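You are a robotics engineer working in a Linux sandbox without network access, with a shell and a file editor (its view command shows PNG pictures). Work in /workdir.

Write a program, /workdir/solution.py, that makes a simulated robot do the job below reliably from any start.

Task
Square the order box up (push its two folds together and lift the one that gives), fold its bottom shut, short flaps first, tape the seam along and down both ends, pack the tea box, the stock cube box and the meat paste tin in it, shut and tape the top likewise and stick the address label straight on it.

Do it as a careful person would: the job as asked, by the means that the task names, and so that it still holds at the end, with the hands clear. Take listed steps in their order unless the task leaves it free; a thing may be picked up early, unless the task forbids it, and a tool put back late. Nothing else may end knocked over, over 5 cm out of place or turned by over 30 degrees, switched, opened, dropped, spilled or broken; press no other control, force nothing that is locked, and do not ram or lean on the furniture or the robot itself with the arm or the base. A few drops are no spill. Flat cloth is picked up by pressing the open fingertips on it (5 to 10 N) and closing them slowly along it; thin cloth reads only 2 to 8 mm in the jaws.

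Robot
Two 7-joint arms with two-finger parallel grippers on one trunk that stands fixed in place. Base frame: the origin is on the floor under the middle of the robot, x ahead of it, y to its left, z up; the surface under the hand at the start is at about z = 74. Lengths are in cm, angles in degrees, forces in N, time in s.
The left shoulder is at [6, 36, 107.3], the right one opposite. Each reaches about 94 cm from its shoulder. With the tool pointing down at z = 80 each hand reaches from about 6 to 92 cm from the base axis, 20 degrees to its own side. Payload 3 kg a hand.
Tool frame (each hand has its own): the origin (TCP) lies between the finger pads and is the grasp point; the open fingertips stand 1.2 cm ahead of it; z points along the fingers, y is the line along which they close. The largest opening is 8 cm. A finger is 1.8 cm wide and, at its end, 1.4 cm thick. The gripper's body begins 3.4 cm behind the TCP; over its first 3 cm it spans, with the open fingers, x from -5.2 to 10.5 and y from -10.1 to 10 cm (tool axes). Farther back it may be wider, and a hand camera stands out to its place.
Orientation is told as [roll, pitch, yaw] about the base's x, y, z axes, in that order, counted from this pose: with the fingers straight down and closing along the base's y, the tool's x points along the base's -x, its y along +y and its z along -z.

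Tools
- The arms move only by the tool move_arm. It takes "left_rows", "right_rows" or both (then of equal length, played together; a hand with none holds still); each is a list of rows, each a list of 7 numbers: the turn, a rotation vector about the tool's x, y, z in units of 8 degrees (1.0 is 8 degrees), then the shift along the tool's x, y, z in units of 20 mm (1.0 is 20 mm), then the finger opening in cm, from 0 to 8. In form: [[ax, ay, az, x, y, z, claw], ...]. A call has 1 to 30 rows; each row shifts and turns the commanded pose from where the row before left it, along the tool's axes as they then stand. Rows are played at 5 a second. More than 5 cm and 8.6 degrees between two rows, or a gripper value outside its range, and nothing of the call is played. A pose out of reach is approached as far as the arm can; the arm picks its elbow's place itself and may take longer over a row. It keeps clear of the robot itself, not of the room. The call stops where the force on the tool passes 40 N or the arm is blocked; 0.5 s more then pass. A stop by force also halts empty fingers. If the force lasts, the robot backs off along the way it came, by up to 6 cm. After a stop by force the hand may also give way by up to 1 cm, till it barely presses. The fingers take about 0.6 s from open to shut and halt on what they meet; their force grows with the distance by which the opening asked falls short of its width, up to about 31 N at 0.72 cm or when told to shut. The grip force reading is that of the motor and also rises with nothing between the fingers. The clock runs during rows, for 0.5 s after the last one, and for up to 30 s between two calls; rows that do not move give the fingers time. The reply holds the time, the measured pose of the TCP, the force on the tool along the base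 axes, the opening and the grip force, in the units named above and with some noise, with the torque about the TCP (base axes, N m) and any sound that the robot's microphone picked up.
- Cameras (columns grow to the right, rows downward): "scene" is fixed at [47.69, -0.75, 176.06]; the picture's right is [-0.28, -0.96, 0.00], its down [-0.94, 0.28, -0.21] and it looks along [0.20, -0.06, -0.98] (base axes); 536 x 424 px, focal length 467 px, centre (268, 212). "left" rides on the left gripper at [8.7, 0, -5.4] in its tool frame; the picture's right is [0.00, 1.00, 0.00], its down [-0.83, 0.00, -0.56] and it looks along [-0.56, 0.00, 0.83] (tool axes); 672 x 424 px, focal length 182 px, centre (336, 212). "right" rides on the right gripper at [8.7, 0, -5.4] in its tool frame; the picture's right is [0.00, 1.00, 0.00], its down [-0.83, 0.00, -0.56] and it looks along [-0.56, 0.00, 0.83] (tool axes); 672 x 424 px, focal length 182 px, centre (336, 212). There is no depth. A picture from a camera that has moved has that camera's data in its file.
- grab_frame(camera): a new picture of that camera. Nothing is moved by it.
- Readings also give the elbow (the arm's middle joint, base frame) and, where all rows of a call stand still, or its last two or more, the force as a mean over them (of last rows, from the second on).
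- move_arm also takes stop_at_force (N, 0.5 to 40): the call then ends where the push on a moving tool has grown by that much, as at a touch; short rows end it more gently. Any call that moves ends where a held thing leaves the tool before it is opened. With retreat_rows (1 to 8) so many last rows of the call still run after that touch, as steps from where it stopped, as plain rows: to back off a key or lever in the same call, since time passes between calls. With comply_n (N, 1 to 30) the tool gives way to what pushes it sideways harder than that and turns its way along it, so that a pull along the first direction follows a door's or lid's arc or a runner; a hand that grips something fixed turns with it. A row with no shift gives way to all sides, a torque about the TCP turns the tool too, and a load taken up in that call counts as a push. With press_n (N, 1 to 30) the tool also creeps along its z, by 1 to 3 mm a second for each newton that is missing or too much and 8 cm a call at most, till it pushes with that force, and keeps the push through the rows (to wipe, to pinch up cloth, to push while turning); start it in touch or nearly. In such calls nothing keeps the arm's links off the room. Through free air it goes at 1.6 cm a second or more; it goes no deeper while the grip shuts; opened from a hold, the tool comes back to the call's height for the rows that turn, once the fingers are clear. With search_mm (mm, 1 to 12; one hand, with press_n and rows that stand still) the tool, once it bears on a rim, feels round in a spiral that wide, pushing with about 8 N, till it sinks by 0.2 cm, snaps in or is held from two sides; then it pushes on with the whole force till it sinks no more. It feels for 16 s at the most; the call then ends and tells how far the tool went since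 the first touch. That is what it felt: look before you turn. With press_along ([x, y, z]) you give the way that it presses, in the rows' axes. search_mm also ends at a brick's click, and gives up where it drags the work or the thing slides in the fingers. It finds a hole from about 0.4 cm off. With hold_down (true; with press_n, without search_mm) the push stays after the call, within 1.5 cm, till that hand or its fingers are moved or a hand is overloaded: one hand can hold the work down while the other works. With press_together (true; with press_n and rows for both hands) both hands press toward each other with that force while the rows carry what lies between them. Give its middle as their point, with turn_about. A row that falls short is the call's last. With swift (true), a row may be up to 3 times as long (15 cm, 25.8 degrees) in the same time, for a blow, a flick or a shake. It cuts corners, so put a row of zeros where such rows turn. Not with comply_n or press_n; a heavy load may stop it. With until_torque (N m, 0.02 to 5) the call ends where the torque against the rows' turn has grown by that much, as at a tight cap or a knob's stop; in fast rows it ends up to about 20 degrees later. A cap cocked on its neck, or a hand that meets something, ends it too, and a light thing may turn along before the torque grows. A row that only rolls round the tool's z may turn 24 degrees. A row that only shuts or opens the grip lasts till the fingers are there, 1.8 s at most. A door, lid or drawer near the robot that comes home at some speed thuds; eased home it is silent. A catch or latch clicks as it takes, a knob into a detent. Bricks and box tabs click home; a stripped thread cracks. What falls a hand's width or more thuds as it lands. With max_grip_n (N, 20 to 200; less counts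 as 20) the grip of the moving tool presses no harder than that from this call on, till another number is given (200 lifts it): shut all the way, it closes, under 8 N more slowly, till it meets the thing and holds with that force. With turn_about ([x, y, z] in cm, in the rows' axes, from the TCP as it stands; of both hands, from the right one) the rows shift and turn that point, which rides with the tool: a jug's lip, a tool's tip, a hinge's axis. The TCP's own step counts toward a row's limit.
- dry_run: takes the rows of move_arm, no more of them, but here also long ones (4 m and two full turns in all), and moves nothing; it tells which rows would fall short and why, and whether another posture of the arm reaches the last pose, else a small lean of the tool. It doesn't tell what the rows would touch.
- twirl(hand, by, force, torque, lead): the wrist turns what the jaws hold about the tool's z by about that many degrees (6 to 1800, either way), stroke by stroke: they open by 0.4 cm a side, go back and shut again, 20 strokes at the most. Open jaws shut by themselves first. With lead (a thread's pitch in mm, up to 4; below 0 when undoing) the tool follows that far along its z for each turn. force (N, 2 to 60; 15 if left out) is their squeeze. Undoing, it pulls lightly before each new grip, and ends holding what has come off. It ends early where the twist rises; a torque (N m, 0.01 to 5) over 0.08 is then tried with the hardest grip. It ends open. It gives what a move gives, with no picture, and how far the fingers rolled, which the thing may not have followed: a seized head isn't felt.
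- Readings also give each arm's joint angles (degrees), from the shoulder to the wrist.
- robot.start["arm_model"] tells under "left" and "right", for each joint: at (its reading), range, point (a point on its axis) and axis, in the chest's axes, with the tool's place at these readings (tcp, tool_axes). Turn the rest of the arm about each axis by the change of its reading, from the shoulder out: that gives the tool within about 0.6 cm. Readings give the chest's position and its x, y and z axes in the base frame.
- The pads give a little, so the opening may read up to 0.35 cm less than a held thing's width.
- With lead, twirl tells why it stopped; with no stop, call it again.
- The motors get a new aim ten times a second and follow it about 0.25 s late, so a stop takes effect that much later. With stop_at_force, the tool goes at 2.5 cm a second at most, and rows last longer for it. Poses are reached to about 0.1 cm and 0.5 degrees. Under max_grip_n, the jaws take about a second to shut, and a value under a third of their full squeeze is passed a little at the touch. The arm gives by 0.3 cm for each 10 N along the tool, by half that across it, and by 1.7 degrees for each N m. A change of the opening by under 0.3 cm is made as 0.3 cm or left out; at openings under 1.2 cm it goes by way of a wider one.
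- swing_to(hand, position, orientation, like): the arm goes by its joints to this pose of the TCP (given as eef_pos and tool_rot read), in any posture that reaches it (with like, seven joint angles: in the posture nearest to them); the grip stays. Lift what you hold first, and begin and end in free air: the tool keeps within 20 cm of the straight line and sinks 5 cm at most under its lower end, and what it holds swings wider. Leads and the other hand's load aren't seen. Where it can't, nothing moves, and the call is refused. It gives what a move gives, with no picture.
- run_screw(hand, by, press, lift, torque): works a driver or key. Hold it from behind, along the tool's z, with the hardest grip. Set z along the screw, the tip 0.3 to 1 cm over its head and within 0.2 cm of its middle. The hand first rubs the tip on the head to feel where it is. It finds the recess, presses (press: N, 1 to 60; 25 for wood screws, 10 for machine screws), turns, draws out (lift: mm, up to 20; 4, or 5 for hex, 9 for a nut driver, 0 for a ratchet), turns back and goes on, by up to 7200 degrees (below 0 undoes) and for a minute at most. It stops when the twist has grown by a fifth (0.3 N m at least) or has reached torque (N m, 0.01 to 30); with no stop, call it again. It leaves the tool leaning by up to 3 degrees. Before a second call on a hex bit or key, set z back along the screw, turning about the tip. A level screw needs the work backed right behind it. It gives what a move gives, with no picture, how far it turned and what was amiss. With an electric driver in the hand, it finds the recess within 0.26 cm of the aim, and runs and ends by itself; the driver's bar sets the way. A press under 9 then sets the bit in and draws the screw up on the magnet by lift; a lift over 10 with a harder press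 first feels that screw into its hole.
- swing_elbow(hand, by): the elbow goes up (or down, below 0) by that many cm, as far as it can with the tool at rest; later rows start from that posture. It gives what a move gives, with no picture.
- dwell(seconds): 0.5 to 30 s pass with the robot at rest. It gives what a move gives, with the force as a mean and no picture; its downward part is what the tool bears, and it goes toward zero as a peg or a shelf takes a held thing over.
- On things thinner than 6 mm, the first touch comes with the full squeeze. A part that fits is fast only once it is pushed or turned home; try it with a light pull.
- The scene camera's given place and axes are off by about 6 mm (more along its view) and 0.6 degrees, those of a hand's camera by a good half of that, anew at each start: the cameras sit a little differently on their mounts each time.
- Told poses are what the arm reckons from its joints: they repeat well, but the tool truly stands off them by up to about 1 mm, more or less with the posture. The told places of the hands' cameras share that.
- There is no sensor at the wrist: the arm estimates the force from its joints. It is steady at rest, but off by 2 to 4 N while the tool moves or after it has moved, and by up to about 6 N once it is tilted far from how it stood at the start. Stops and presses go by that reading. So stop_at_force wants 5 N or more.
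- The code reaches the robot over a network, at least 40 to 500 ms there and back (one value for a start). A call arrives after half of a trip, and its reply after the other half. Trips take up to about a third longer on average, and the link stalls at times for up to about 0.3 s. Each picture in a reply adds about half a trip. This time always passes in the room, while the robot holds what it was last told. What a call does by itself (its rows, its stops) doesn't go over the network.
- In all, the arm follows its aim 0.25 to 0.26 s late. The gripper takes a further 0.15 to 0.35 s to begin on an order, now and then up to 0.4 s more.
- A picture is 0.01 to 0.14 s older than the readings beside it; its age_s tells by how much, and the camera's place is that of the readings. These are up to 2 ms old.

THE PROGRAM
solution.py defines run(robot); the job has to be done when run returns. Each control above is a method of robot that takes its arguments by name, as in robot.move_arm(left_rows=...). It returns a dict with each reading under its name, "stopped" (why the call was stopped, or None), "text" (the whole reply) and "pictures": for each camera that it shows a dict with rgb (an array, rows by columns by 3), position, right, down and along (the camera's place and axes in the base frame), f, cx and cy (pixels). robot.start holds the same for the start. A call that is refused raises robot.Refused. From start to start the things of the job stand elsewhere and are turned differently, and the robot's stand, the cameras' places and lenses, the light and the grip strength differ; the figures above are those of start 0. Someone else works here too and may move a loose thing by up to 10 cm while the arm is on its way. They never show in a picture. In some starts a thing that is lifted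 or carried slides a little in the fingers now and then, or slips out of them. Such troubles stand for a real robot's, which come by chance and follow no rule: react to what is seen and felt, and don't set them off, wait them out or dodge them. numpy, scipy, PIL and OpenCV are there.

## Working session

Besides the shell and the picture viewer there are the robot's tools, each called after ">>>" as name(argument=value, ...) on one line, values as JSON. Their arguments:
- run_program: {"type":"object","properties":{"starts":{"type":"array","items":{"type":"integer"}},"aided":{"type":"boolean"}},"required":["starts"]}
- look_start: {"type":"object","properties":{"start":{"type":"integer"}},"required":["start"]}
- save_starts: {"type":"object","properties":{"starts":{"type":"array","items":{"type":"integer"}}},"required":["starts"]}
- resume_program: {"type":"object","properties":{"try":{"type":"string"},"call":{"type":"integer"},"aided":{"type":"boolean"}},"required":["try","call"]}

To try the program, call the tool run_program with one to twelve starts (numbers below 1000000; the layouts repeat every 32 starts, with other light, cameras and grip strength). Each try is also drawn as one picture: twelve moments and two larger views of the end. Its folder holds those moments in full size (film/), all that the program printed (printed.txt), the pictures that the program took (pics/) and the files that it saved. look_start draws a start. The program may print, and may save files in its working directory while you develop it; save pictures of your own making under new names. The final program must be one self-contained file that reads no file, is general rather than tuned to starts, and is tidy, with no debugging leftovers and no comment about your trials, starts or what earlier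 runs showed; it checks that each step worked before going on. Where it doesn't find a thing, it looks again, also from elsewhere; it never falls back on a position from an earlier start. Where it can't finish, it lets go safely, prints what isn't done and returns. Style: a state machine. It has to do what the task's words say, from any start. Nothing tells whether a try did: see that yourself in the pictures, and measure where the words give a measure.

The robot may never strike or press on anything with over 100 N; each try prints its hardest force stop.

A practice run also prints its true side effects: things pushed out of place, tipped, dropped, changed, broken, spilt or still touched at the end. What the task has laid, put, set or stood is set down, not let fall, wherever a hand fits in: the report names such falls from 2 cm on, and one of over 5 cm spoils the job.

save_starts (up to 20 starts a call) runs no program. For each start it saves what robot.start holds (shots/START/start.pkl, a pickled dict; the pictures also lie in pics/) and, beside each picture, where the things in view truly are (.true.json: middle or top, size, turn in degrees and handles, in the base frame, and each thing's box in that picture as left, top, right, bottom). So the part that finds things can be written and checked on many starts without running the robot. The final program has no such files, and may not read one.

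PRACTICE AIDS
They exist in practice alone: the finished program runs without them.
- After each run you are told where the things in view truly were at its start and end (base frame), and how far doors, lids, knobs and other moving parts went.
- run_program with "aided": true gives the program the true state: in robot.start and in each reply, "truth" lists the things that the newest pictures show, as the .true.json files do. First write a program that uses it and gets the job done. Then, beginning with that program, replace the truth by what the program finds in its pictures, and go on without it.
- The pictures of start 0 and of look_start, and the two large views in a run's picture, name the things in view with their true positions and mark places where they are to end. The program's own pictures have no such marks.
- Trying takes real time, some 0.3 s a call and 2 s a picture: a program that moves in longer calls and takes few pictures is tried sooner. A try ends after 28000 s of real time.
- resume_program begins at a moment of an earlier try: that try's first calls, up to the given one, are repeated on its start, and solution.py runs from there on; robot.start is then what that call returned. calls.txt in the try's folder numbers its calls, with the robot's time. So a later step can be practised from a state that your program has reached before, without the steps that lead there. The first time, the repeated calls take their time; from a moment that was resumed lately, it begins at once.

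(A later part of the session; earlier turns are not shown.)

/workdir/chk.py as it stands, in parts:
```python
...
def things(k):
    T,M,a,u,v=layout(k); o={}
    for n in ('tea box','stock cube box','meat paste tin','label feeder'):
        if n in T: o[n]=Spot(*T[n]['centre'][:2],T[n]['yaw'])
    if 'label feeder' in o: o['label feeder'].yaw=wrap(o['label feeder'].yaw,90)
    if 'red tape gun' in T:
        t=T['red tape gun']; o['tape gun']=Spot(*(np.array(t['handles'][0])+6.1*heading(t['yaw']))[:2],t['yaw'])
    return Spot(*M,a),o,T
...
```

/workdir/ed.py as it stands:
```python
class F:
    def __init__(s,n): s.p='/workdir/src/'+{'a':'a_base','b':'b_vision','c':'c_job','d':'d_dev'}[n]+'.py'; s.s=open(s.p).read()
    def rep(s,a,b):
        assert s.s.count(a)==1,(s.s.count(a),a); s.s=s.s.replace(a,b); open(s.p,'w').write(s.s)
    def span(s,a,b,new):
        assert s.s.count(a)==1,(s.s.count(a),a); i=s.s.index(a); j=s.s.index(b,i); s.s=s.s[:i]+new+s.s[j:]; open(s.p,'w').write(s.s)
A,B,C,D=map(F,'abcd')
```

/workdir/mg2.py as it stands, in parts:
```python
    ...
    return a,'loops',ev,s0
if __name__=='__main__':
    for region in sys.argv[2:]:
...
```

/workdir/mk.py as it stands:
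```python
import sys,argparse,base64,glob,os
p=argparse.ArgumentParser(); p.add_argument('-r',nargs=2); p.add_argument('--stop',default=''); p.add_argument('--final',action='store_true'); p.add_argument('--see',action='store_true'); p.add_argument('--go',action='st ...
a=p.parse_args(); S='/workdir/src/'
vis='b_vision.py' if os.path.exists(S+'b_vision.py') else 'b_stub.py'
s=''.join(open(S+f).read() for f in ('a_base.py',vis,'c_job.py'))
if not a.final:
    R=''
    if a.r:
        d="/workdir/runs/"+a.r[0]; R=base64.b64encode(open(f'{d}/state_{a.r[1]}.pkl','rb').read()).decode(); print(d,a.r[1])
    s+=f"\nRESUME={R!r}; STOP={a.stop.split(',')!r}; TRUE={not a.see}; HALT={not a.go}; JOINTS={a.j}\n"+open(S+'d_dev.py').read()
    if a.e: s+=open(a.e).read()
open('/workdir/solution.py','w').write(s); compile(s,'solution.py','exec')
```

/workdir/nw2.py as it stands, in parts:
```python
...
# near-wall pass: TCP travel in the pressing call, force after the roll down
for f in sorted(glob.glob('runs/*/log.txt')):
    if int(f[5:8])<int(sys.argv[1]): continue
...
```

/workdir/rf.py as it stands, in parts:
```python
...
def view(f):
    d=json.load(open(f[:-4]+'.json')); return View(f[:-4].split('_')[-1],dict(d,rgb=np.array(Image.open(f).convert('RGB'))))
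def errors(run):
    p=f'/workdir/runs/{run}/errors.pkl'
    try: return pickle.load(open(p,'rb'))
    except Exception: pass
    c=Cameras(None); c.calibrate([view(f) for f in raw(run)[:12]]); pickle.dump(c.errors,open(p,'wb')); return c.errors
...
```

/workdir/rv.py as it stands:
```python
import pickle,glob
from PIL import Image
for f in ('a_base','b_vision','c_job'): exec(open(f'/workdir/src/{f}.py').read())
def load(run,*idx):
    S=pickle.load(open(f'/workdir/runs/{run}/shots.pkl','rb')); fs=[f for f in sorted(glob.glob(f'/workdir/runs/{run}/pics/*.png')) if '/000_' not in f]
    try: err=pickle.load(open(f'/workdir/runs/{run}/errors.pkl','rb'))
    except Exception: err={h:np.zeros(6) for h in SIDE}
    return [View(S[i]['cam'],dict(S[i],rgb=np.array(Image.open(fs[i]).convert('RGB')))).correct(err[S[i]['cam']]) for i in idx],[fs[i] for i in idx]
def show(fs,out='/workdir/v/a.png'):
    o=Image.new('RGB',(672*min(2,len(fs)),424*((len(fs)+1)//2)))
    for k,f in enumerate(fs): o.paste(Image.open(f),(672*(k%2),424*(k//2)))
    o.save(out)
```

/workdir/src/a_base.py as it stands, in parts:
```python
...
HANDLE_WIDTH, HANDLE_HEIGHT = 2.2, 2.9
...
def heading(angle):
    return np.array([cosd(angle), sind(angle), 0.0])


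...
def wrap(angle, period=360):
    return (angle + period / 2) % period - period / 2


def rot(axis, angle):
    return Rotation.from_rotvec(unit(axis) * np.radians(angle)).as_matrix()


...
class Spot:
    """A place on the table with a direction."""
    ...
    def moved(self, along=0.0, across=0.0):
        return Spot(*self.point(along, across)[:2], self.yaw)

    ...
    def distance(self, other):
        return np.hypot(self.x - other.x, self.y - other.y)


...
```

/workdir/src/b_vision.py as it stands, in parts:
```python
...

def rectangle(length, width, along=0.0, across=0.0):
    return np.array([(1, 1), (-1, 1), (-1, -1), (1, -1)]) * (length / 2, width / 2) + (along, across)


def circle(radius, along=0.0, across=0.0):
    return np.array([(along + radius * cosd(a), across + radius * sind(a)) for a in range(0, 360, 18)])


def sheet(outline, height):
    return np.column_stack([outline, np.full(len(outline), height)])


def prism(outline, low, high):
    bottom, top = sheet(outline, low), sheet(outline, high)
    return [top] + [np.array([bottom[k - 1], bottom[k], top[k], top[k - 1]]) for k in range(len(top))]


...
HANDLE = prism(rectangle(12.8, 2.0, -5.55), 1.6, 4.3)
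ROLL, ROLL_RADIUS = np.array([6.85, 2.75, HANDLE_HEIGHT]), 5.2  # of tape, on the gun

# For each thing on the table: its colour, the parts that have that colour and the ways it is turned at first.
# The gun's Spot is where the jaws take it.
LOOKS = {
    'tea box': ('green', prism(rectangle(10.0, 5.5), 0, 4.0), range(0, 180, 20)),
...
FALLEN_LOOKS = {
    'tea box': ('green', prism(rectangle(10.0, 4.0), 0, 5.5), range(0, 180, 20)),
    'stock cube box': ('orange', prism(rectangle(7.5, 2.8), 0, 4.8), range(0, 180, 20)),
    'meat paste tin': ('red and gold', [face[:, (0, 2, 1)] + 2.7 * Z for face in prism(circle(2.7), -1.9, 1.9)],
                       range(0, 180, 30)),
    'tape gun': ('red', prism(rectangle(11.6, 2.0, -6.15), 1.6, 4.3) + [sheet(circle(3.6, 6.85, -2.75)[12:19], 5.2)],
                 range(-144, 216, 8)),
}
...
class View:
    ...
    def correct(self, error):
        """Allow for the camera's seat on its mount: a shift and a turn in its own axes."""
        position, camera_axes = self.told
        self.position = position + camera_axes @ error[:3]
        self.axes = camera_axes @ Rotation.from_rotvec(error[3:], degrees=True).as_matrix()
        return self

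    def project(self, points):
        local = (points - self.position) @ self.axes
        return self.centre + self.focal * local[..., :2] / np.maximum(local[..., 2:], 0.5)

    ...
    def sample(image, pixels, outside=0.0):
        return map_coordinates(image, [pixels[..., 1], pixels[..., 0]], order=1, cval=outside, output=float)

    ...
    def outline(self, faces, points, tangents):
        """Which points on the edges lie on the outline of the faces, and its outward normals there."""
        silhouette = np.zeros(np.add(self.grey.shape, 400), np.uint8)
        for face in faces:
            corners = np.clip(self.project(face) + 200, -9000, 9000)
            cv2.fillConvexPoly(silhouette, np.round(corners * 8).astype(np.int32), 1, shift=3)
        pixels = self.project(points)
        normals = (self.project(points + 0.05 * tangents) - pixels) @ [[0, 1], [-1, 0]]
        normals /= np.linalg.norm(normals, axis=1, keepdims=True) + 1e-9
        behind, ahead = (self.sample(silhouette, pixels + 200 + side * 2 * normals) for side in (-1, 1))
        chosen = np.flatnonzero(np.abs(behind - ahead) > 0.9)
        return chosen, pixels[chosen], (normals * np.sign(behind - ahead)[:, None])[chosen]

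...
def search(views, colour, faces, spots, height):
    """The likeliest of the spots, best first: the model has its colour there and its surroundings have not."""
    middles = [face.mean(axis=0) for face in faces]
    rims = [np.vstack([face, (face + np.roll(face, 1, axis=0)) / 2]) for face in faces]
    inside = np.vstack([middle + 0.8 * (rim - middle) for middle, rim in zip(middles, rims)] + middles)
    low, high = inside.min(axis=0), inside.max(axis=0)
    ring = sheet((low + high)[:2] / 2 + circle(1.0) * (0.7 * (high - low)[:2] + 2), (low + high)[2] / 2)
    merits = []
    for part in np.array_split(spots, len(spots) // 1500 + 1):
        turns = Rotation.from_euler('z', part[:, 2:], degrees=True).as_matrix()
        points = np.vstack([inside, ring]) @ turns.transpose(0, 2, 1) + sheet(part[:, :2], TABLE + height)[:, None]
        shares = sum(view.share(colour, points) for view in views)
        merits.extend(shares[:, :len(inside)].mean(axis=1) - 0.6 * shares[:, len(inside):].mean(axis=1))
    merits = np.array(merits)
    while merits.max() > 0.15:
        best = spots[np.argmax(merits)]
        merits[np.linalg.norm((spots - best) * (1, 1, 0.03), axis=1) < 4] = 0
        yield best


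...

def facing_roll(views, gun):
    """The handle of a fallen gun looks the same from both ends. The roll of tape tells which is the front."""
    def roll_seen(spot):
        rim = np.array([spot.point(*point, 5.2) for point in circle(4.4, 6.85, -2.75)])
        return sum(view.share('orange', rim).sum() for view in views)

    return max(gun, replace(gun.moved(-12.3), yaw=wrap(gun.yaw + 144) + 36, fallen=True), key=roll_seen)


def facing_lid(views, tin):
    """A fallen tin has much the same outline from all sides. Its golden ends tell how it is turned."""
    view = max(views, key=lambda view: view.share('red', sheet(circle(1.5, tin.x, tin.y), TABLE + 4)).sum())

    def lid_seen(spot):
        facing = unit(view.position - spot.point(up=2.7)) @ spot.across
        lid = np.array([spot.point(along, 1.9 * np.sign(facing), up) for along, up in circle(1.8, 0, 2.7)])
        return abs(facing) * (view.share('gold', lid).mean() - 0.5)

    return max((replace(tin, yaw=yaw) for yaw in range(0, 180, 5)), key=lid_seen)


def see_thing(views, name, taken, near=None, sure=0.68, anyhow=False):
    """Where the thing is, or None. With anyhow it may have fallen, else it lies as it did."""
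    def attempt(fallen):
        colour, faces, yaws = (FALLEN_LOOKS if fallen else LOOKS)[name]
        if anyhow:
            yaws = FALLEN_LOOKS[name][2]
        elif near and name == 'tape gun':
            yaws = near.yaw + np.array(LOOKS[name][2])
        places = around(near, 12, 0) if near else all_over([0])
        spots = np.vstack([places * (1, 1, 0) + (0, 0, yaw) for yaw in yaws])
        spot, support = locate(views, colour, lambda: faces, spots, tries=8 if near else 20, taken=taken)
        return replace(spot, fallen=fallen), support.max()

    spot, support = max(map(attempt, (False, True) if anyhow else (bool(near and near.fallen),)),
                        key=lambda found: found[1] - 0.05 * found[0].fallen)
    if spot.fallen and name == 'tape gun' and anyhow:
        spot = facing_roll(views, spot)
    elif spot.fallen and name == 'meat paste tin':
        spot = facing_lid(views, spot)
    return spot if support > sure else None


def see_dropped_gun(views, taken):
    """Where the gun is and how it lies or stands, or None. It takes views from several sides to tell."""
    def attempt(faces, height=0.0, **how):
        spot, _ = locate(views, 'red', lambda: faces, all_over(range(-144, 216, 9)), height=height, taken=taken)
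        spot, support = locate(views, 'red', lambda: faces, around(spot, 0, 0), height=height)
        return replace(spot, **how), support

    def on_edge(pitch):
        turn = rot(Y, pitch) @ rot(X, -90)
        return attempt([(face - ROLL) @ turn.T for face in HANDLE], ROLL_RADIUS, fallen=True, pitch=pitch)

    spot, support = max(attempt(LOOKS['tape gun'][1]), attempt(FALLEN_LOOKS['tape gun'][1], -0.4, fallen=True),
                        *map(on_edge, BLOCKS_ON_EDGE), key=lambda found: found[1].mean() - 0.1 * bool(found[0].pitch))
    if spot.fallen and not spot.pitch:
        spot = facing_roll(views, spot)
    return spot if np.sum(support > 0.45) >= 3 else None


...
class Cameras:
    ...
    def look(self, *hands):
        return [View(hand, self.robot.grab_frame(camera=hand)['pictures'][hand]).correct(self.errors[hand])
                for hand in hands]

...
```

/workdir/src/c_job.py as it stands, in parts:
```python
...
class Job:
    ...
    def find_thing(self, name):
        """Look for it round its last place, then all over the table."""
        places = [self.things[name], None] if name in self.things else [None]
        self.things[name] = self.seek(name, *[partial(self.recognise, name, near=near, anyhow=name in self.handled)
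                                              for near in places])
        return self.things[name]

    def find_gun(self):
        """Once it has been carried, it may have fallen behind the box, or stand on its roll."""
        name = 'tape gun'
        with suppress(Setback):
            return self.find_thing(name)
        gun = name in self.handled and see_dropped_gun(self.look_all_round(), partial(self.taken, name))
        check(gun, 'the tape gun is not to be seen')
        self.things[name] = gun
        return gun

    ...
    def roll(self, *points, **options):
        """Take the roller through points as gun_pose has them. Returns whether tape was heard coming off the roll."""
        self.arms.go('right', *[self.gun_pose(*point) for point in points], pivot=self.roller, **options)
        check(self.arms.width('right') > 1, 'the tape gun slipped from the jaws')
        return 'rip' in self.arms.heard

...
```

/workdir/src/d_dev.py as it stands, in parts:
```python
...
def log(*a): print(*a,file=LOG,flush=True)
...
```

View /workdir/v/a.png

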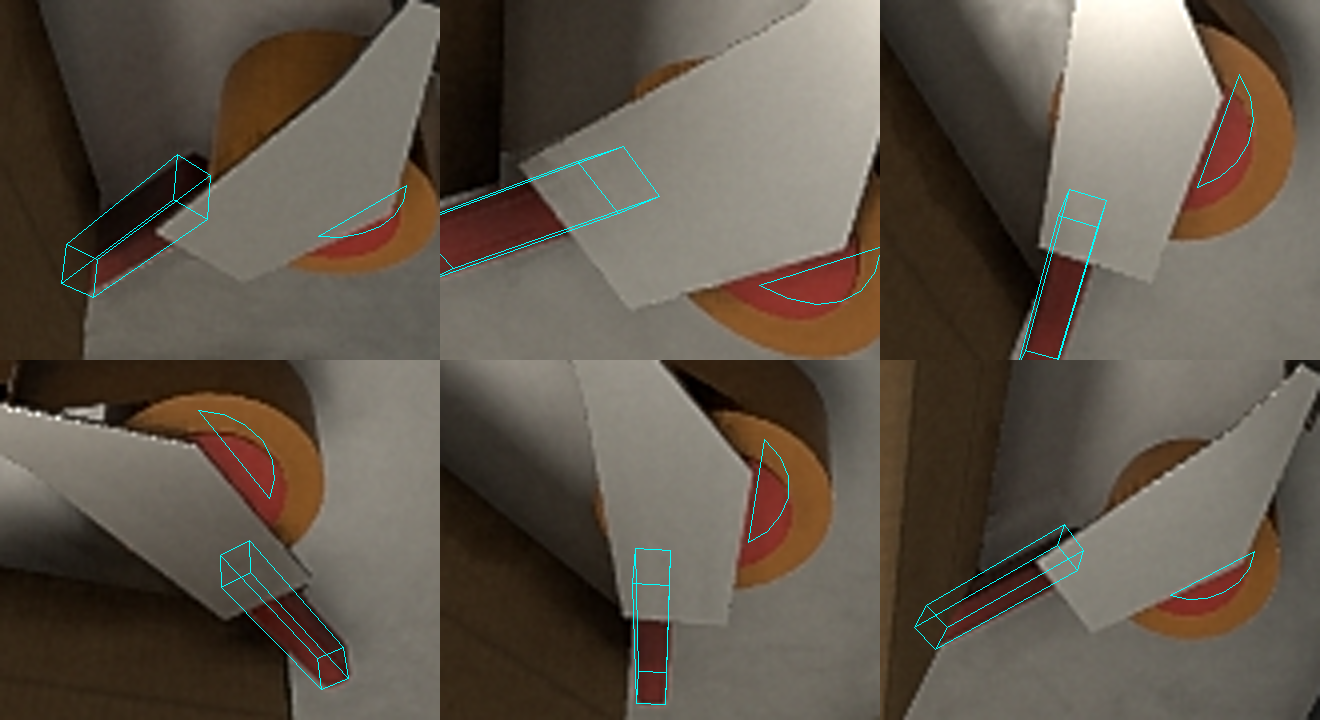

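```bash
cd /workdir; grep -H "THING.*tape gun.*, 17[0-9])" runs/0[7-9]*/log.txt runs/1[01]*/log.txt runs/125*/log.txt | cut -c6-190 | awk -F: '{c[$1]++; if (c[$1]<=4) print}' | sed 's#/log.txt##' | head -60
```

```text
074_start7:   THING p0 tape gun [67.0,-64.4,47.6,1.0] [0.54,0.47][0.68,0.71] err[0.7,-0.0,-4.4] ([69.9, -63.4, 76.7], 52.0, 176)
074_start7:   THING p4 tape gun [66.6,-64.8,52.3,1.0] [0.93] err[0.1,0.0,0.3] ([69.9, -63.4, 76.7], 52.0, 176)
074_start7:   THING p5 tape gun [66.6,-64.7,52.6,1.0] [0.9] err[0.1,0.1,0.6] ([69.9, -63.4, 76.7], 52.0, 176)
088_start45:   THING p44 tape gun [66.7,-44.7,42.7,1.0] [0.79,0.16][0.91,0.63] err[1.1,0.6,-4.3] ([69.9, -44.8, 76.7], 47.0, 176)
088_start45:   THING p48 tape gun [57.9,-53.8,225.9,1.0] [0.66] err[-11.4,0.3,-0.1] ([69.5, -44.6, 76.7], 46.0, 176)
088_start45:   THING p49 tape gun [66.4,-45.0,405.8,1.0] [0.77] err[0.9,0.2,-0.2] ([69.5, -44.6, 76.7], 46.0, 176)
088_start45:   THING p50 tape gun [57.2,-52.9,-132.0,1.0] [0.67,0.16][1.0,0.49] err[-11.2,0.8,2.0] ([69.2, -44.3, 76.7], 46.0, 175)
091_start64:   THING p100 tape gun None [0.0,0.0][0.0,0.0]  ([76.9, -22.5, 76.7], 21.0, 176)
091_start64:   THING p102 tape gun None [0.0,0.0][0.0,0.0]  ([76.9, -22.5, 76.7], 21.0, 176)
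091_start64:   THING p104 tape gun None [0.0,0.0][0.0,0.0]  ([76.9, -22.5, 76.7], 21.0, 176)
091_start64:   THING p106 tape gun [73.4,-21.9,20.0,1.0] [0.12,0.65][0.28,0.97] err[0.1,0.1,-1.0] ([76.9, -22.5, 76.7], 21.0, 176)
091_start85:   THING p44 tape gun [63.8,-52.3,75.2,1.0] [0.42,0.41][0.5,0.78] err[1.1,0.5,-2.8] ([66.4, -50.7, 76.7], 78.0, 176)
091_start85:   THING p48 tape gun [63.7,-53.4,77.3,1.0] [0.95] err[0.1,0.0,0.3] ([66.1, -50.7, 76.7], 77.0, 176)
091_start85:   THING p49 tape gun [63.5,-53.4,77.4,1.0] [0.93] err[0.0,0.1,0.4] ([66.0, -50.7, 76.7], 77.0, 176)
091_start85:   THING p50 tape gun None [0.1,0.13][0.0,0.0]  ([51.4, 22.0, 76.7], 35.0, 174)
094_start64:   THING p0 tape gun None [0.0,0.0][0.0,0.0]  ([76.9, -22.5, 76.7], 21.0, 176)
094_start64:   THING p2 tape gun None [0.0,0.0][0.0,0.0]  ([76.9, -22.5, 76.7], 21.0, 176)
094_start64:   THING p4 tape gun None [0.0,0.0][0.0,0.0]  ([76.9, -22.5, 76.7], 21.0, 176)
094_start64:   THING p6 tape gun [73.3,-21.9,20.0,1.0] [0.11,0.62][0.28,0.96] err[0.1,0.1,-1.0] ([76.9, -22.5, 76.7], 21.0, 176)
095_start85:   THING p0 tape gun None [0.12,0.13][0.0,0.09]  ([51.4, 22.0, 76.7], 35.0, 174)
095_start85:   THING p2 tape gun None [0.0,0.0][0.0,0.0]  ([51.4, 22.0, 76.7], 35.0, 174)
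095_start85:   THING p4 tape gun None [0.05,0.13][0.17,0.1]  ([51.4, 22.0, 76.7], 35.0, 174)
095_start85:   THING p6 tape gun [47.4,21.3,36.1,1.0] [0.4,0.22][0.92,0.23] err[-0.4,-0.0,1.1] ([51.4, 22.0, 76.7], 35.0, 174)
096_start85:   THING p0 tape gun None [0.12,0.12][0.0,0.0]  ([51.4, 22.0, 76.7], 35.0, 174)
096_start85:   THING p2 tape gun None [0.0,0.0][0.0,0.0]  ([51.4, 22.0, 76.7], 35.0, 174)
096_start85:   THING p4 tape gun None [0.03,0.15][0.0,0.0]  ([51.4, 22.0, 76.7], 35.0, 174)
096_start85:   THING p6 tape gun [47.4,21.4,36.1,1.0] [0.22,0.44][0.94,0.23] err[-0.4,-0.0,1.1] ([51.4, 22.0, 76.7], 35.0, 174)
103_start141:   THING p89 tape gun [79.6,-32.5,-100.0,1.0] [0.33,0.4][0.76,0.71] err[0.5,0.5,6.0] ([76.7, -34.5, 76.7], -106.0, 176)
103_start141:   THING p96 tape gun [79.8,-32.0,-100.8,1.0] [0.29,0.4][0.81,0.62] err[0.0,0.5,5.2] ([76.7, -34.5, 76.7], -106.0, 176)
103_start141:   THING p98 tape gun [80.2,-31.7,-106.7,1.0] [0.92] err[-0.2,-0.2,1.3] ([77.7, -34.5, 76.8], -108.0, 174)
103_start141:   THING p99 tape gun [80.5,-31.9,-107.3,1.0] [0.9] err[-0.2,0.1,0.7] ([77.7, -34.5, 76.7], -108.0, 175)
106_start159:   THING p91 tape gun None [0.58,0.08][0.57,0.52]  ([49.3, -49.0, 76.7], -170.0, 175)
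106_start159:   THING p93 tape gun None [0.21,0.49][0.23,0.68]  ([49.3, -48.9, 76.7], -170.0, 176)
106_start159:   THING p95 tape gun None [0.37,0.27][0.63,0.54]  ([49.3, -48.9, 76.7], -170.0, 176)
106_start159:   THING p97 tape gun None [0.57,0.06][0.57,0.43]  ([49.4, -49.1, 76.7], -170.0, 176)
106_start176:   THING p112 tape gun [82.2,-33.8,-64.6,1.0] [0.44,0.53][0.61,0.96] err[0.0,-0.1,5.4] ([81.8, -37.3, 76.7], -70.0, 176)
106_start176:   THING p114 tape gun [82.3,-33.7,-69.5,1.0] [0.92] err[-0.0,-0.0,0.5] ([81.8, -37.3, 76.7], -70.0, 176)
106_start176:   THING p115 tape gun [82.3,-33.7,-69.8,1.0] [0.96] err[-0.0,0.0,0.2] ([81.8, -37.3, 76.7], -70.0, 176)
112_start217:   THING p108 tape gun [54.0,-59.8,197.1,1.0] [0.1,0.43][0.77,0.51] err[0.0,0.6,7.1] ([50.4, -58.0, 76.8], -170.0, 174)
112_start217:   THING p115 tape gun [54.1,-59.9,194.8,1.0] [0.39,0.39][0.81,0.51] err[-0.0,0.8,4.8] ([50.4, -58.0, 76.8], -170.0, 174)
112_start217:   THING p117 tape gun [54.3,-60.1,189.2,1.0] [0.92] err[0.1,0.1,1.2] ([50.9, -58.8, 76.7], -172.0, 175)
112_start217:   THING p118 tape gun [54.3,-59.9,188.3,1.0] [0.9] err[0.0,-0.1,0.3] ([50.9, -58.8, 76.7], -172.0, 176)
125_start26:   THING p60 tape gun None [0.47,0.0][0.6,0.0]  ([75.4, 1.0, 76.7], 154.0, 176)
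125_start26:   THING p62 tape gun None [0.42,0.0][0.58,0.0]  ([75.4, 1.0, 76.7], 154.0, 176)
125_start26:   THING p64 tape gun None [0.44,0.0][0.65,0.0]  ([75.4, 1.0, 76.7], 154.0, 176)
125_start26:   THING p80 tape gun None [0.44,0.0][0.65,0.0]  ([71.8, 10.0, 76.7], 151.0, 176)
```

```bash
cd /workdir; cat > t1.py <<'EOF'
from rv import *
import sys
err=pickle.load(open('runs/121_start14/errors.pkl','rb'))
v,fs=load('127_start14',*range(46,58))
for x in v: x.correct(err[x.hand])
true=Spot(*(np.array([74.9,5.3,0])+6.1*heading(130))[:2],130)
S=14; al=np.arange(-14,20,1/S); ac=np.arange(9,-10,-1/S); A_,C_=np.meshgrid(al,ac)
ims=[]
for h in (5.4,):
 for k in (2,4,6,7,8,10):
    x=v[k]; im=np.array(Image.open(fs[k]).convert('RGB'))
    P=true.centre+A_[...,None]*true.along+C_[...,None]*true.across+(h+0.03*A_[...,None]*0)*Z
    p=x.project(P).astype(np.float32); o=cv2.remap(im,p[...,0],p[...,1],cv2.INTER_CUBIC); o=np.uint8(255*(o/255)**0.7)
    for a in range(-12,20,2):
        for c in range(-8,9,2): cv2.circle(o,(int((a+14)*S),int((9-c)*S)),2 if a%10 or c else 4,(0,255,255) if a or c else (0,0,255),-1)
    ims.append(o)
Image.fromarray(np.vstack([np.hstack(ims[:3]),np.hstack(ims[3:])])).save('v/a.png')
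EOF
python t1.py
```

```text
(no output)
```

View /workdir/v/a.png

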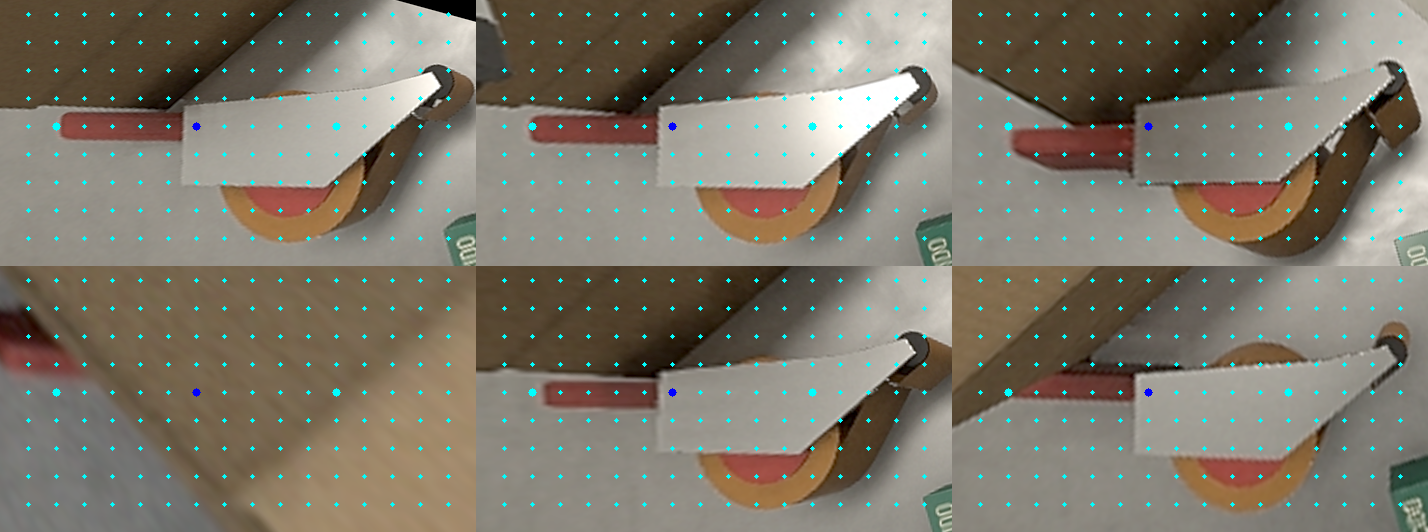

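```bash
cd /workdir; cp src/b_vision.py v/b_before_cover.py; cat > t.py <<'EOF'
from ed import *
B.rep('''def rectangle(length''','''class Cover(np.ndarray):
    """A face of another colour, which hides the faces listed before it."""


def rectangle(length''')
B.rep('''ROLL, ROLL_RADIUS = np.array([6.85, 2.75, HANDLE_HEIGHT]), 5.2  # of tape, on the gun
''','''ROLL, ROLL_RADIUS = np.array([6.85, 2.75, HANDLE_HEIGHT]), 5.2  # of tape, on the gun
# On its other side the gun rests on the handle's end, and its plate hides most of the roll.
PLATE_UP = [*(face @ rot(Y, -4).T - 0.3 * Z for face in HANDLE), sheet(circle(3.6, 6.85, -2.75)[11:], 5.3),
            sheet(rectangle(12, 5.6, 5, -1.5), 5.4).view(Cover)]
''')
B.rep('''    'tape gun': ('red', prism(rectangle(11.6, 2.0, -6.15), 1.6, 4.3) + [sheet(circle(3.6, 6.85, -2.75)[12:19], 5.2)],
                 range(-144, 216, 8)),''','''    'tape gun': ('red', PLATE_UP, range(-144, 216, 8)),''')
B.rep('''np.round(corners * 8).astype(np.int32), 1, shift=3)''','''np.round(corners * 8).astype(np.int32), int(type(face) is not Cover),
                               shift=3)''')
B.rep('''    middles = [face.mean(axis=0) for face in faces]
''','''    faces = [face for face in faces if type(face) is not Cover]
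    middles = [face.mean(axis=0) for face in faces]
''')
B.rep('''attempt(FALLEN_LOOKS['tape gun'][1], -0.4, fallen=True)''','''attempt(PLATE_UP, fallen=True)''')
EOF
python t.py
cat > pu.py <<'EOF'
# plate-up gun pictures: old vs new model
from rv import *
import re,sys
from multiprocessing import Pool
OLD=('red', prism(rectangle(11.6, 2.0, -6.15), 1.6, 4.3) + [sheet(circle(3.6, 6.85, -2.75)[12:19], 5.2)], range(-144, 216, 8))
NEW=FALLEN_LOOKS['tape gun']
def cases(pat=r'17\d'):
    out=[];seen={}
    for lg in sorted(glob.glob('runs/*/log.txt')):
        run=lg.split('/')[1]
        if int(run[:3])<74: continue
        for l in open(lg):
            m=re.match(r'   THING p(\d+) tape gun (None|\S+) \[([^\]]*)\].*\(\[(.*?)\], (\S+), ('+pat+r')\)',l)
            if m:
                c=[float(x) for x in m[4].split(',')]; key=(round(c[0]),round(c[1]),len(m[3].split(',')))
                seen[key]=seen.get(key,0)+1
                if seen[key]<=3: out.append((run,int(m[1]),len(m[3].split(',')),c,float(m[5])))
    return out
def f(a):
    run,p,n,c,yaw=a
    try:
        v,_=load(run,*range(p,p+n)); err=pickle.load(open(glob.glob(f'runs/{run}/state_*.pkl')[-1],'rb'))['eyes']['errors']
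        st=sorted(glob.glob(f'runs/{run}/state_*.pkl'),key=lambda s:int(s.split('_')[-1][:-4]))[-1]; err=pickle.load(open(st,'rb'))['eyes']['errors']
    except Exception as e: return f'{run} {e}'
    for x in v: x.correct(err[x.hand])
    true=Spot(*c[:2],yaw).moved(-2.8,1.85); o=f'{run} p{p} n{n} yaw {yaw:.0f}'
    for M in (OLD,NEW):
        FALLEN_LOOKS['tape gun']=M; sup=[]
        global locate
        L=locate
        def loc(*a,**k):
            r=L(*a,**k); sup.append(r[1].max()); return r
        locate=loc
        s=see_thing(v,'tape gun',lambda s:False,near=replace(true,fallen=True),anyhow=n==2,sure=0); locate=L
        if s is None: o+=' | None'; continue
        d=s.centre-true.centre; o+=f" | {'F' if s.fallen else 'u'} {np.round(sup,2)} {d@true.along:5.1f} {d@true.across:5.1f} {wrap(s.yaw-yaw):5.0f}"
    return o
if __name__=='__main__':
    C=cases(); print(len(C))
    with Pool(2) as P:
        for o in P.imap(f,C): print(o,flush=True)
EOF
time python pu.py
```

```text
63
074_start7 p0 n2 yaw 52 | F []   0.2  -0.2    -4 | F []  -0.2  -0.5    -0
074_start7 p4 n1 yaw 52 | F []  -0.3  -0.1     0 | F []  -0.2  -0.1     0
074_start7 p5 n1 yaw 52 | F []  -0.3  -0.0     1 | F []  -0.2  -0.1     0
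088_start45 p44 n2 yaw 47 | u [] -11.3   1.2   178 | u [] -11.3   1.2   178
088_start45 p48 n1 yaw 46 | F []  -0.5   0.1     0 | F []  -0.5   0.1     0
088_start45 p49 n1 yaw 46 | F []   0.4   0.1    -0 | F []  -0.1   0.1    -0
088_start45 p50 n2 yaw 46 | F []   0.7   1.2     2 | F []  -0.3   0.1    -1
088_start45 p54 n1 yaw 45 | F []  -0.4  -0.2    -0 | F []  -0.3  -0.2     0
088_start45 p55 n1 yaw 45 | F []  -0.3  -0.3    -0 | F []  -0.2  -0.3     0
091_start64 p100 n2 yaw 21 | F []  -0.3  -0.1    -1 | F []  -0.1  -0.1    -1
091_start64 p102 n2 yaw 21 | F []  -0.3  -0.1     1 | F []  -0.0   0.0     0
091_start64 p104 n2 yaw 21 | F []  -0.3  -0.0    -2 | F []   0.1  -0.2    -1
091_start64 p108 n1 yaw 21 | F []  -0.3   0.1    -0 | F []  -0.2   0.0    -1
091_start64 p109 n1 yaw 21 | F []  -0.4   0.1    -0 | F []  -0.3   0.1    -0
091_start64 p112 n1 yaw 21 | F []  -0.3   0.1    -0 | F []  -0.1   0.0    -1
091_start85 p44 n2 yaw 78 | F []   0.7   0.3    -3 | F []  -0.1  -0.0    -0
091_start85 p48 n1 yaw 77 | F []  -0.4  -0.1     0 | F []  -0.3  -0.1     0
091_start85 p49 n1 yaw 77 | F []  -0.4  -0.1     0 | F []  -0.2  -0.1     0
091_start85 p50 n2 yaw 35 | F []  -0.1  -0.5     5 | F []  -0.6  -0.1     1
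091_start85 p52 n2 yaw 35 | F []  -1.4   0.1     1 | F []  -0.4  -0.1    -1
091_start85 p54 n2 yaw 35 | F []  -0.5  -0.1     1 | F []  -0.6  -0.1     1
094_start64 p8 n2 yaw 16 | F []  -0.4   0.1    -0 | F []  -0.1  -0.2    -0
094_start64 p10 n1 yaw 16 | F []  -0.4   0.1     0 | F []  -0.2   0.0     0
094_start64 p11 n1 yaw 16 | F []  -0.4   0.1     0 | F []  -0.3   0.1     0
095_start85 p10 n1 yaw 35 | F []  -0.5   0.0     0 | F []  -0.2   0.0     0
095_start85 p11 n1 yaw 35 | F []  -0.4   0.0    -0 | F []  -0.3  -0.0    -0
096_start85 p10 n1 yaw 35 | F []  -0.5   0.1     0 | F []  -0.2   0.1     0
103_start141 p89 n2 yaw -106 | F []   0.2   0.5     7 | F []  -0.4   0.6     2
103_start141 p96 n2 yaw -106 | F []  -0.4   0.4     5 | F []  -0.6   0.6    -0
103_start141 p98 n1 yaw -108 | F []  -0.6  -0.3     1 | F []  -0.4  -0.3     1
103_start141 p99 n1 yaw -108 | F []  -0.6  -0.0     1 | F []  -0.5   0.0     0
106_start159 p91 n2 yaw -170 | F []  -0.1  -0.1    10 | F []  -0.1   0.0     2
106_start159 p93 n2 yaw -170 | F []  -0.3  -0.2     1 | F []  -0.2  -0.0     0
106_start159 p95 n2 yaw -170 | F []  -1.4  -0.1     8 | F []  -0.2   0.4     1
106_start159 p99 n2 yaw -170 | F []  -0.4  -0.0     1 | F []  -0.2   0.1     0
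106_start159 p106 n2 yaw -171 | u []  -2.5  -0.8  -156 | F []  -0.2  -0.1     1
106_start159 p108 n2 yaw -171 | F []  -0.4  -0.2     1 | F []  -0.3  -0.1     0
106_start159 p110 n1 yaw -171 | F []  -0.4  -0.1     0 | F []  -0.3  -0.2    -0
106_start159 p111 n1 yaw -171 | F []  -0.3  -0.1    -0 | F []  -0.2  -0.1    -0
106_start176 p112 n2 yaw -70 | F []  -0.4  -0.2     5 | F []  -0.3   0.0     2
106_start176 p114 n1 yaw -70 | F []  -0.4  -0.2     0 | F []  -0.3  -0.2     0
106_start176 p115 n1 yaw -70 | F []  -0.4  -0.2     0 | F []  -0.3  -0.2     0
112_start217 p108 n2 yaw -170 | F []  -0.4   0.5     7 | F []  -0.4   0.6     1
112_start217 p115 n2 yaw -170 | F []  -0.5   0.7     5 | F []  -0.5   1.1     1
112_start217 p117 n1 yaw -172 | F []  -0.3  -0.1     1 | F []  -0.2  -0.1     1
112_start217 p118 n1 yaw -172 | F []  -0.4  -0.3     0 | F []  -0.3  -0.4     0
121_start14 p42 n2 yaw 161 | F []   0.1   0.2     3 | F []  -1.0   0.0     1
121_start14 p44 n2 yaw 161 | F []   0.3   0.5     4 | F []  -0.9   0.2     1
121_start14 p46 n2 yaw 161 | F []  -1.0  -0.0     1 | F []  -1.0  -0.1     1
125_start26 p60 n2 yaw 154 | F [] -12.8  -0.1  -179 | F [] -12.7  -0.3  -179
125_start26 p62 n2 yaw 154 | F []   1.1   0.3     4 | F []  -0.4  -0.0     1
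125_start26 p64 n2 yaw 154 | F []   0.9   0.3     1 | F []  -0.4  -0.0     1
125_start26 p80 n2 yaw 151 | F []   1.1   0.2     0 | F []  -0.2  -0.1     1
125_start26 p82 n2 yaw 151 | F []  -0.6  -0.0     1 | F []  -0.4  -0.1     1
125_start26 p84 n2 yaw 151 | F []   1.1   0.1    -1 | F []   0.1  -0.1     0
125_start26 p100 n1 yaw 151 | F []  -0.4   0.0     1 | F []  -0.2   0.0     1
125_start26 p101 n1 yaw 151 | F []  -0.3  -0.0     0 | F []  -0.2  -0.0     0
127_start14 p20 n2 yaw 131 | F []   0.5  -0.3    -1 | F []  -0.5  -0.5     0
127_start14 p22 n2 yaw 131 | F []   0.5  -0.2     1 | F []  -0.7  -0.5     0
127_start14 p24 n2 yaw 131 | F []   0.4  -0.4    -2 | F []  -0.5  -0.6    -0
127_start14 p40 n2 yaw 129 | F [] -15.6   0.6   178 | F [] -18.8  -2.0  -177
127_start14 p42 n2 yaw 129 | F []   0.4  -0.1     1 | F []  -0.8  -0.4    -0
127_start14 p44 n2 yaw 129 | F []  -8.9  -1.0  -161 | F []  -0.9  -0.5    -1
real	0m33.258s
user	1m3.928s
sys	0m1.595s
```

```bash
cd /workdir; sed -i 's/^from rv import \*/from rv import *\nimport rv/; s/        global locate//; s/        locate=loc/        rv.locate=loc/; s/; locate=L$/; rv.locate=L/' pu.py; python pu.py | awk '/n2/' | cut -c1-150
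```

```text
074_start7 p0 n2 yaw 52 | F [0.54 0.71]   0.2  -0.2    -4 | F [0.54 0.9 ]  -0.2  -0.5    -0
088_start45 p44 n2 yaw 47 | u [0.89 0.82] -11.3   1.2   178 | u [0.89 0.9 ] -11.3   1.2   178
088_start45 p50 n2 yaw 46 | F [0.65 1.  ]   0.7   1.2     2 | F [0.65 0.9 ]  -0.3   0.1    -1
091_start64 p100 n2 yaw 21 | F [0.61 0.96]  -0.3  -0.1    -1 | F [0.61 0.92]  -0.1  -0.1    -1
091_start64 p102 n2 yaw 21 | F [0.54 0.92]  -0.3  -0.1     1 | F [0.54 0.98]  -0.0   0.0     0
091_start64 p104 n2 yaw 21 | F [0.51 0.99]  -0.3  -0.0    -2 | F [0.51 0.93]   0.1  -0.2    -1
091_start85 p44 n2 yaw 78 | F [0.52 0.78]   0.7   0.3    -3 | F [0.52 0.9 ]  -0.1  -0.0    -0
091_start85 p50 n2 yaw 35 | F [0.42 1.  ]  -0.1  -0.5     5 | F [0.42 0.96]  -0.6  -0.1     1
091_start85 p52 n2 yaw 35 | F [0.35 0.67]  -1.4   0.1     1 | F [0.35 0.72]  -0.4  -0.1    -1
091_start85 p54 n2 yaw 35 | F [0.64 0.93]  -0.5  -0.1     1 | F [0.64 1.  ]  -0.6  -0.1     1
094_start64 p8 n2 yaw 16 | F [0.5  0.98]  -0.4   0.1    -0 | F [0.5  0.91]  -0.1  -0.2    -0
103_start141 p89 n2 yaw -106 | F [0.42 0.76]   0.2   0.5     7 | F [0.42 0.99]  -0.4   0.6     2
103_start141 p96 n2 yaw -106 | F [0.36 0.81]  -0.4   0.4     5 | F [0.36 0.94]  -0.6   0.6    -0
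106_start159 p91 n2 yaw -170 | F [0.54 0.73]  -0.1  -0.1    10 | F [0.54 1.  ]  -0.1   0.0     2
106_start159 p93 n2 yaw -170 | F [0.48 0.68]  -0.3  -0.2     1 | F [0.48 0.98]  -0.2  -0.0     0
106_start159 p95 n2 yaw -170 | F [0.45 0.66]  -1.4  -0.1     8 | F [0.45 0.94]  -0.2   0.4     1
106_start159 p99 n2 yaw -170 | F [0.48 0.68]  -0.4  -0.0     1 | F [0.48 0.97]  -0.2   0.1     0
106_start159 p106 n2 yaw -171 | u [0.58 0.54]  -2.5  -0.8  -156 | F [0.58 1.  ]  -0.2  -0.1     1
106_start159 p108 n2 yaw -171 | F [0.49 0.67]  -0.4  -0.2     1 | F [0.49 0.99]  -0.3  -0.1     0
106_start176 p112 n2 yaw -70 | F [0.53 0.96]  -0.4  -0.2     5 | F [0.53 0.97]  -0.3   0.0     2
112_start217 p108 n2 yaw -170 | F [0.43 0.77]  -0.4   0.5     7 | F [0.43 0.9 ]  -0.4   0.6     1
112_start217 p115 n2 yaw -170 | F [0.43 0.82]  -0.5   0.7     5 | F [0.43 0.88]  -0.5   1.1     1
121_start14 p42 n2 yaw 161 | F [0.36 0.59]   0.1   0.2     3 | F [0.36 1.  ]  -1.0   0.0     1
121_start14 p44 n2 yaw 161 | F [0.35 0.57]   0.3   0.5     4 | F [0.35 0.98]  -0.9   0.2     1
121_start14 p46 n2 yaw 161 | F [0.43 0.63]  -1.0  -0.0     1 | F [0.43 0.99]  -1.0  -0.1     1
125_start26 p60 n2 yaw 154 | F [0.46 0.57] -12.8  -0.1  -179 | F [0.46 0.99] -12.7  -0.3  -179
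125_start26 p62 n2 yaw 154 | F [0.42 0.57]   1.1   0.3     4 | F [0.42 1.  ]  -0.4  -0.0     1
125_start26 p64 n2 yaw 154 | F [0.44 0.64]   0.9   0.3     1 | F [0.44 0.81]  -0.4  -0.0     1
125_start26 p80 n2 yaw 151 | F [0.44 0.65]   1.1   0.2     0 | F [0.44 0.78]  -0.2  -0.1     1
125_start26 p82 n2 yaw 151 | F [0.46 0.62]  -0.6  -0.0     1 | F [0.46 0.99]  -0.4  -0.1     1
125_start26 p84 n2 yaw 151 | F [0.47 0.73]   1.1   0.1    -1 | F [0.47 0.85]   0.1  -0.1     0
127_start14 p20 n2 yaw 131 | F [0.45 0.74]   0.5  -0.3    -1 | F [0.45 0.87]  -0.5  -0.5     0
127_start14 p22 n2 yaw 131 | F [0.43 0.61]   0.5  -0.2     1 | F [0.43 1.  ]  -0.7  -0.5     0
127_start14 p24 n2 yaw 131 | F [0.48 0.76]   0.4  -0.4    -2 | F [0.48 0.93]  -0.5  -0.6    -0
127_start14 p40 n2 yaw 129 | F [0.22 0.32] -15.6   0.6   178 | F [0.22 0.36] -18.8  -2.0  -177
127_start14 p42 n2 yaw 129 | F [0.39 0.62]   0.4  -0.1     1 | F [0.39 1.  ]  -0.8  -0.4    -0
127_start14 p44 n2 yaw 129 | F [0.3  0.42]  -8.9  -1.0  -161 | F [0.3  0.58]  -0.9  -0.5    -1
```

```bash
cd /workdir; cat > pu2.py <<'EOF'
from pu import *
import pu
FR=rv.facing_roll
def g(a):
    run,p,n,c,yaw,kind=a
    try:
        v,_=load(run,*range(p,p+n))
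        st=sorted(glob.glob(f'runs/{run}/state_*.pkl'),key=lambda s:int(s.split('_')[-1][:-4]))[-1]; err=pickle.load(open(st,'rb'))['eyes']['errors']
    except Exception as e: return None
    for x in v: x.correct(err[x.hand])
    true=Spot(*c[:2],yaw).moved(-3.1,1.85 if kind=='F' else -1.85); sup=[]; L=rv.locate
    def loc(*a,**k):
        r=L(*a,**k); sup.append(r[1].max()); return r
    rv.locate=loc; rv.facing_roll=lambda v,s:s
    s=see_thing(v,'tape gun',lambda s:False,near=true,anyhow=True,sure=-1); rv.locate=L
    s2=FR(v,s) if s.fallen else s
    bad=lambda s: (s.fallen!=(kind=='F')) or abs(wrap(s.yaw-yaw))>15
    return run,p,kind,np.round(sup,2).tolist(),bad(s),bad(s2)
if __name__=='__main__':
    U=[c+('u',) for c in cases(r'[0-5]') if c[2]==2 and int(c[0][:3])>=97]; import random; random.seed(1); U=random.sample(U,min(110,len(U)))
    C=[c+('F',) for c in cases() if c[2]==2]+[c+('E',) for c in cases('90') if c[2]==2]+U; print(len(C))
    with Pool(2) as P: R=[o for o in P.map(g,C) if o]
    for o in R:
        if o[2]=='E' or o[4] or o[5]: print(o)
    u=np.array([o[3] for o in R if o[2]=='u']); print(len(u),'upright: own',np.percentile(u[:,0],[0,5,50]),'plate-up model',np.percentile(u[:,1],[50,95,100]),'margin',np.sort(u[:,0]-u[:,1])[:5])
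EOF
time python pu2.py
```

```text
108
('125_start26', 60, 'F', [0.46, 0.99], np.False_, np.True_)
('127_start14', 40, 'F', [0.21, 0.35], np.True_, np.True_)
('106_start159', 112, 'E', [0.52, 0.53], np.True_, np.True_)
('106_start159', 114, 'E', [0.41, 0.49], True, True)
('106_start159', 116, 'E', [0.57, 0.48], np.True_, np.True_)
('106_start176', 97, 'E', [0.0, 0.0], False, False)
('106_start176', 99, 'E', [0.0, 0.0], False, False)
('106_start176', 101, 'E', [0.0, 0.0], False, False)
('121_start1', 44, 'E', [0.44, 0.39], np.True_, np.True_)
('121_start1', 46, 'E', [0.54, 0.37], np.True_, np.True_)
('121_start1', 48, 'E', [0.44, 0.48], np.True_, np.True_)
('121_start26', 44, 'E', [0.44, 0.57], True, True)
('121_start26', 46, 'E', [0.41, 0.41], np.True_, np.True_)
('121_start26', 48, 'E', [0.49, 0.61], True, True)
('126_start1', 60, 'E', [0.45, 0.49], np.False_, np.False_)
('126_start1', 62, 'E', [0.59, 0.55], np.True_, np.True_)
('126_start1', 64, 'E', [0.49, 0.38], np.True_, np.True_)
55 upright: own [0.89 0.9  0.98] plate-up model [0.75  0.883 0.94 ] margin [0.05 0.08 0.08 0.09 0.1 ]
real	0m44.489s
user	1m22.884s
sys	0m0.787s
```

```bash
cd /workdir; cat > t.py <<'EOF'
from ed import *
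B.span('def facing_roll','def facing_lid','')
B.rep('''    if spot.fallen and name == 'tape gun' and anyhow:
        spot = facing_roll(views, spot)
    elif spot.fallen and name == 'meat paste tin':''','''    if spot.fallen and name == 'meat paste tin':''')
B.rep('''    if spot.fallen and not spot.pitch:
        spot = facing_roll(views, spot)
''','')
EOF
python t.py; cat > t1.py <<'EOF'
from pu import *
import random
def g(a):
    run,p,n,c,yaw,kind,seed=a; rng=np.random.default_rng(seed)
    v,_=load(run,*range(p,p+n))
    st=sorted(glob.glob(f'runs/{run}/state_*.pkl'),key=lambda s:int(s.split('_')[-1][:-4]))[-1]; err=pickle.load(open(st,'rb'))['eyes']['errors']
    for x in v: x.correct(err[x.hand])
    true=Spot(*c[:2],yaw).moved(-3.1,1.85 if kind=='F' else -1.85); sup=[]; L=rv.locate
    def loc(*a,**k):
        r=L(*a,**k); sup.append(np.round(r[1],2).tolist()); return r
    rv.locate=loc
    near=true.moved(*rng.uniform(-13,13,2))
    s=see_thing(v,'tape gun',lambda s:False,near=near,anyhow=True); rv.locate=L
    if s is None: return None
    return run,p,kind,sup,(s.fallen!=(kind=='F')) or abs(wrap(s.yaw-yaw))>15 or s.distance(true)>2.5,round(s.distance(true),1),round(wrap(s.yaw-yaw)),round(near.distance(true))
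if __name__=='__main__':
    C=[c+('F',k*100+i) for i,c in enumerate(cases()) if c[2]==2 for k in range(5)]
    C+=[c+('u',k*100+i) for i,c in enumerate(cases('[0-5]')) if c[2]==2 and int(c[0][:3])>=97 for k in range(2)]
    with Pool(2) as P: R=P.map(g,C)
    print(len(R),sum(r is None for r in R))
    for o in R:
        if o and o[4]: print(o)
EOF
time python t1.py
```

```text
multiprocessing.pool.RemoteTraceback: 
"""
Traceback (most recent call last):
  File "/workdir/t1.py", line 6, in g
    st=sorted(glob.glob(f'runs/{run}/state_*.pkl'),key=lambda s:int(s.split('_')[-1][:-4]))[-1]; err=pickle.load(open(st,'rb'))['eyes']['errors']
       ~~~~~~~~~~~~~~~~~~~~~~~~~~~~~~~~~~~~~~~~~~~~~~~~~~~~~~~~~~~~~~~~~~~~~~~~~~~~~~~~~~~~^^^^
IndexError: list index out of range
"""

The above exception was the direct cause of the following exception:

Traceback (most recent call last):
  File "/workdir/t1.py", line 19, in <module>
    with Pool(2) as P: R=P.map(g,C)
                         ~~~~~^^^^^
IndexError: list index out of range

real	1m57.421s
user	3m38.376s
sys	0m1.541s
```

```bash
cd /workdir; sed -i 's|^    v,_=load(run,\*range(p,p+n))$|    if not glob.glob(f"runs/{run}/state_*.pkl"): return None\n    v,_=load(run,*range(p,p+n))|' t1.py; time python t1.py 2>&1 | tail -30
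```

```text
297 16
('088_start45', 44, 'F', [[0.85, 0.5], [0.82, 0.9]], True, np.float64(11.1), 178, 9)
('088_start45', 44, 'F', [[0.85, 0.5], [0.78, 0.89]], True, np.float64(11.1), 178, 8)
('088_start45', 50, 'F', [[0.67, 0.16], [0.89, 0.5]], np.True_, np.float64(12.0), 173, 16)
('091_start85', 52, 'F', [[0.43, 0.0], [0.71, 0.0]], np.True_, np.float64(13.6), 177, 12)
real	1m56.776s
user	3m47.740s
sys	0m1.596s
```

```bash
cd /workdir; cat > t.py <<'EOF'
from ed import *
B.rep('''        return replace(spot, fallen=fallen), support.max()

    spot, support = max(map(attempt, (False, True) if anyhow else (bool(near and near.fallen),)),
                        key=lambda found: found[1] - 0.05 * found[0].fallen)''','''        return replace(spot, fallen=fallen), support

    spot, support = max(map(attempt, (False, True) if anyhow else (bool(near and near.fallen),)),
                        key=lambda found: found[1].max() + found[1].mean() - 0.09 * found[0].fallen)''')
B.rep('''    return spot if support > sure else None''','''    return spot if support.max() > sure else None''')
C.rep('''        name = 'tape gun'
        with suppress(Setback):
            return self.find_thing(name)
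''','''        name, before = 'tape gun', self.things['tape gun']
        with suppress(Setback):
            # Its handle looks the same from both ends, so a gun that has moved is searched for all round that.
            return self.find_thing(name) if self.find_thing(name).distance(before) > 3 else self.things[name]
''')
EOF
python t.py; python - <<'EOF'
s=open('/workdir/t1.py').read()
s=s.replace("near=near,anyhow=True); rv.locate=L","near=near,anyhow=True)\n    if s and s.distance(near)>3: s=see_thing(v,'tape gun',lambda s:False,near=s,anyhow=True)\n    rv.locate=L")
open('/workdir/t1.py','w').write(s)
EOF
time python t1.py 2>&1 | tail -30
```

```text
297 18
('091_start85', 52, 'F', [[0.43, 0.0], [0.71, 0.0], [0.43, 0.0], [0.71, 0.0]], np.True_, np.float64(13.6), 177, 12)
real	3m45.190s
user	6m55.416s
sys	0m12.897s
```

```bash
cd /workdir; cat > t.py <<'EOF'
from ed import *
C.rep('''            # Its handle looks the same from both ends, so a gun that has moved is searched for all round that.
            return self.find_thing(name) if self.find_thing(name).distance(before) > 3 else self.things[name]
''','''            gun = self.find_thing(name)
            # Its handle looks the same from both ends, so a gun that has moved gets a second look.
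            return gun if gun.distance(before) < 3 else self.find_thing(name)
''')
EOF
python t.py; python mk.py -r 121_start14 124 --go --see -j --stop turn_upright; python - <<'EOF'
from rv import *
v,fs=load('126_start1',66,68,86,88)
show(fs)
EOF
```

```text
/workdir/runs/121_start14 124
```

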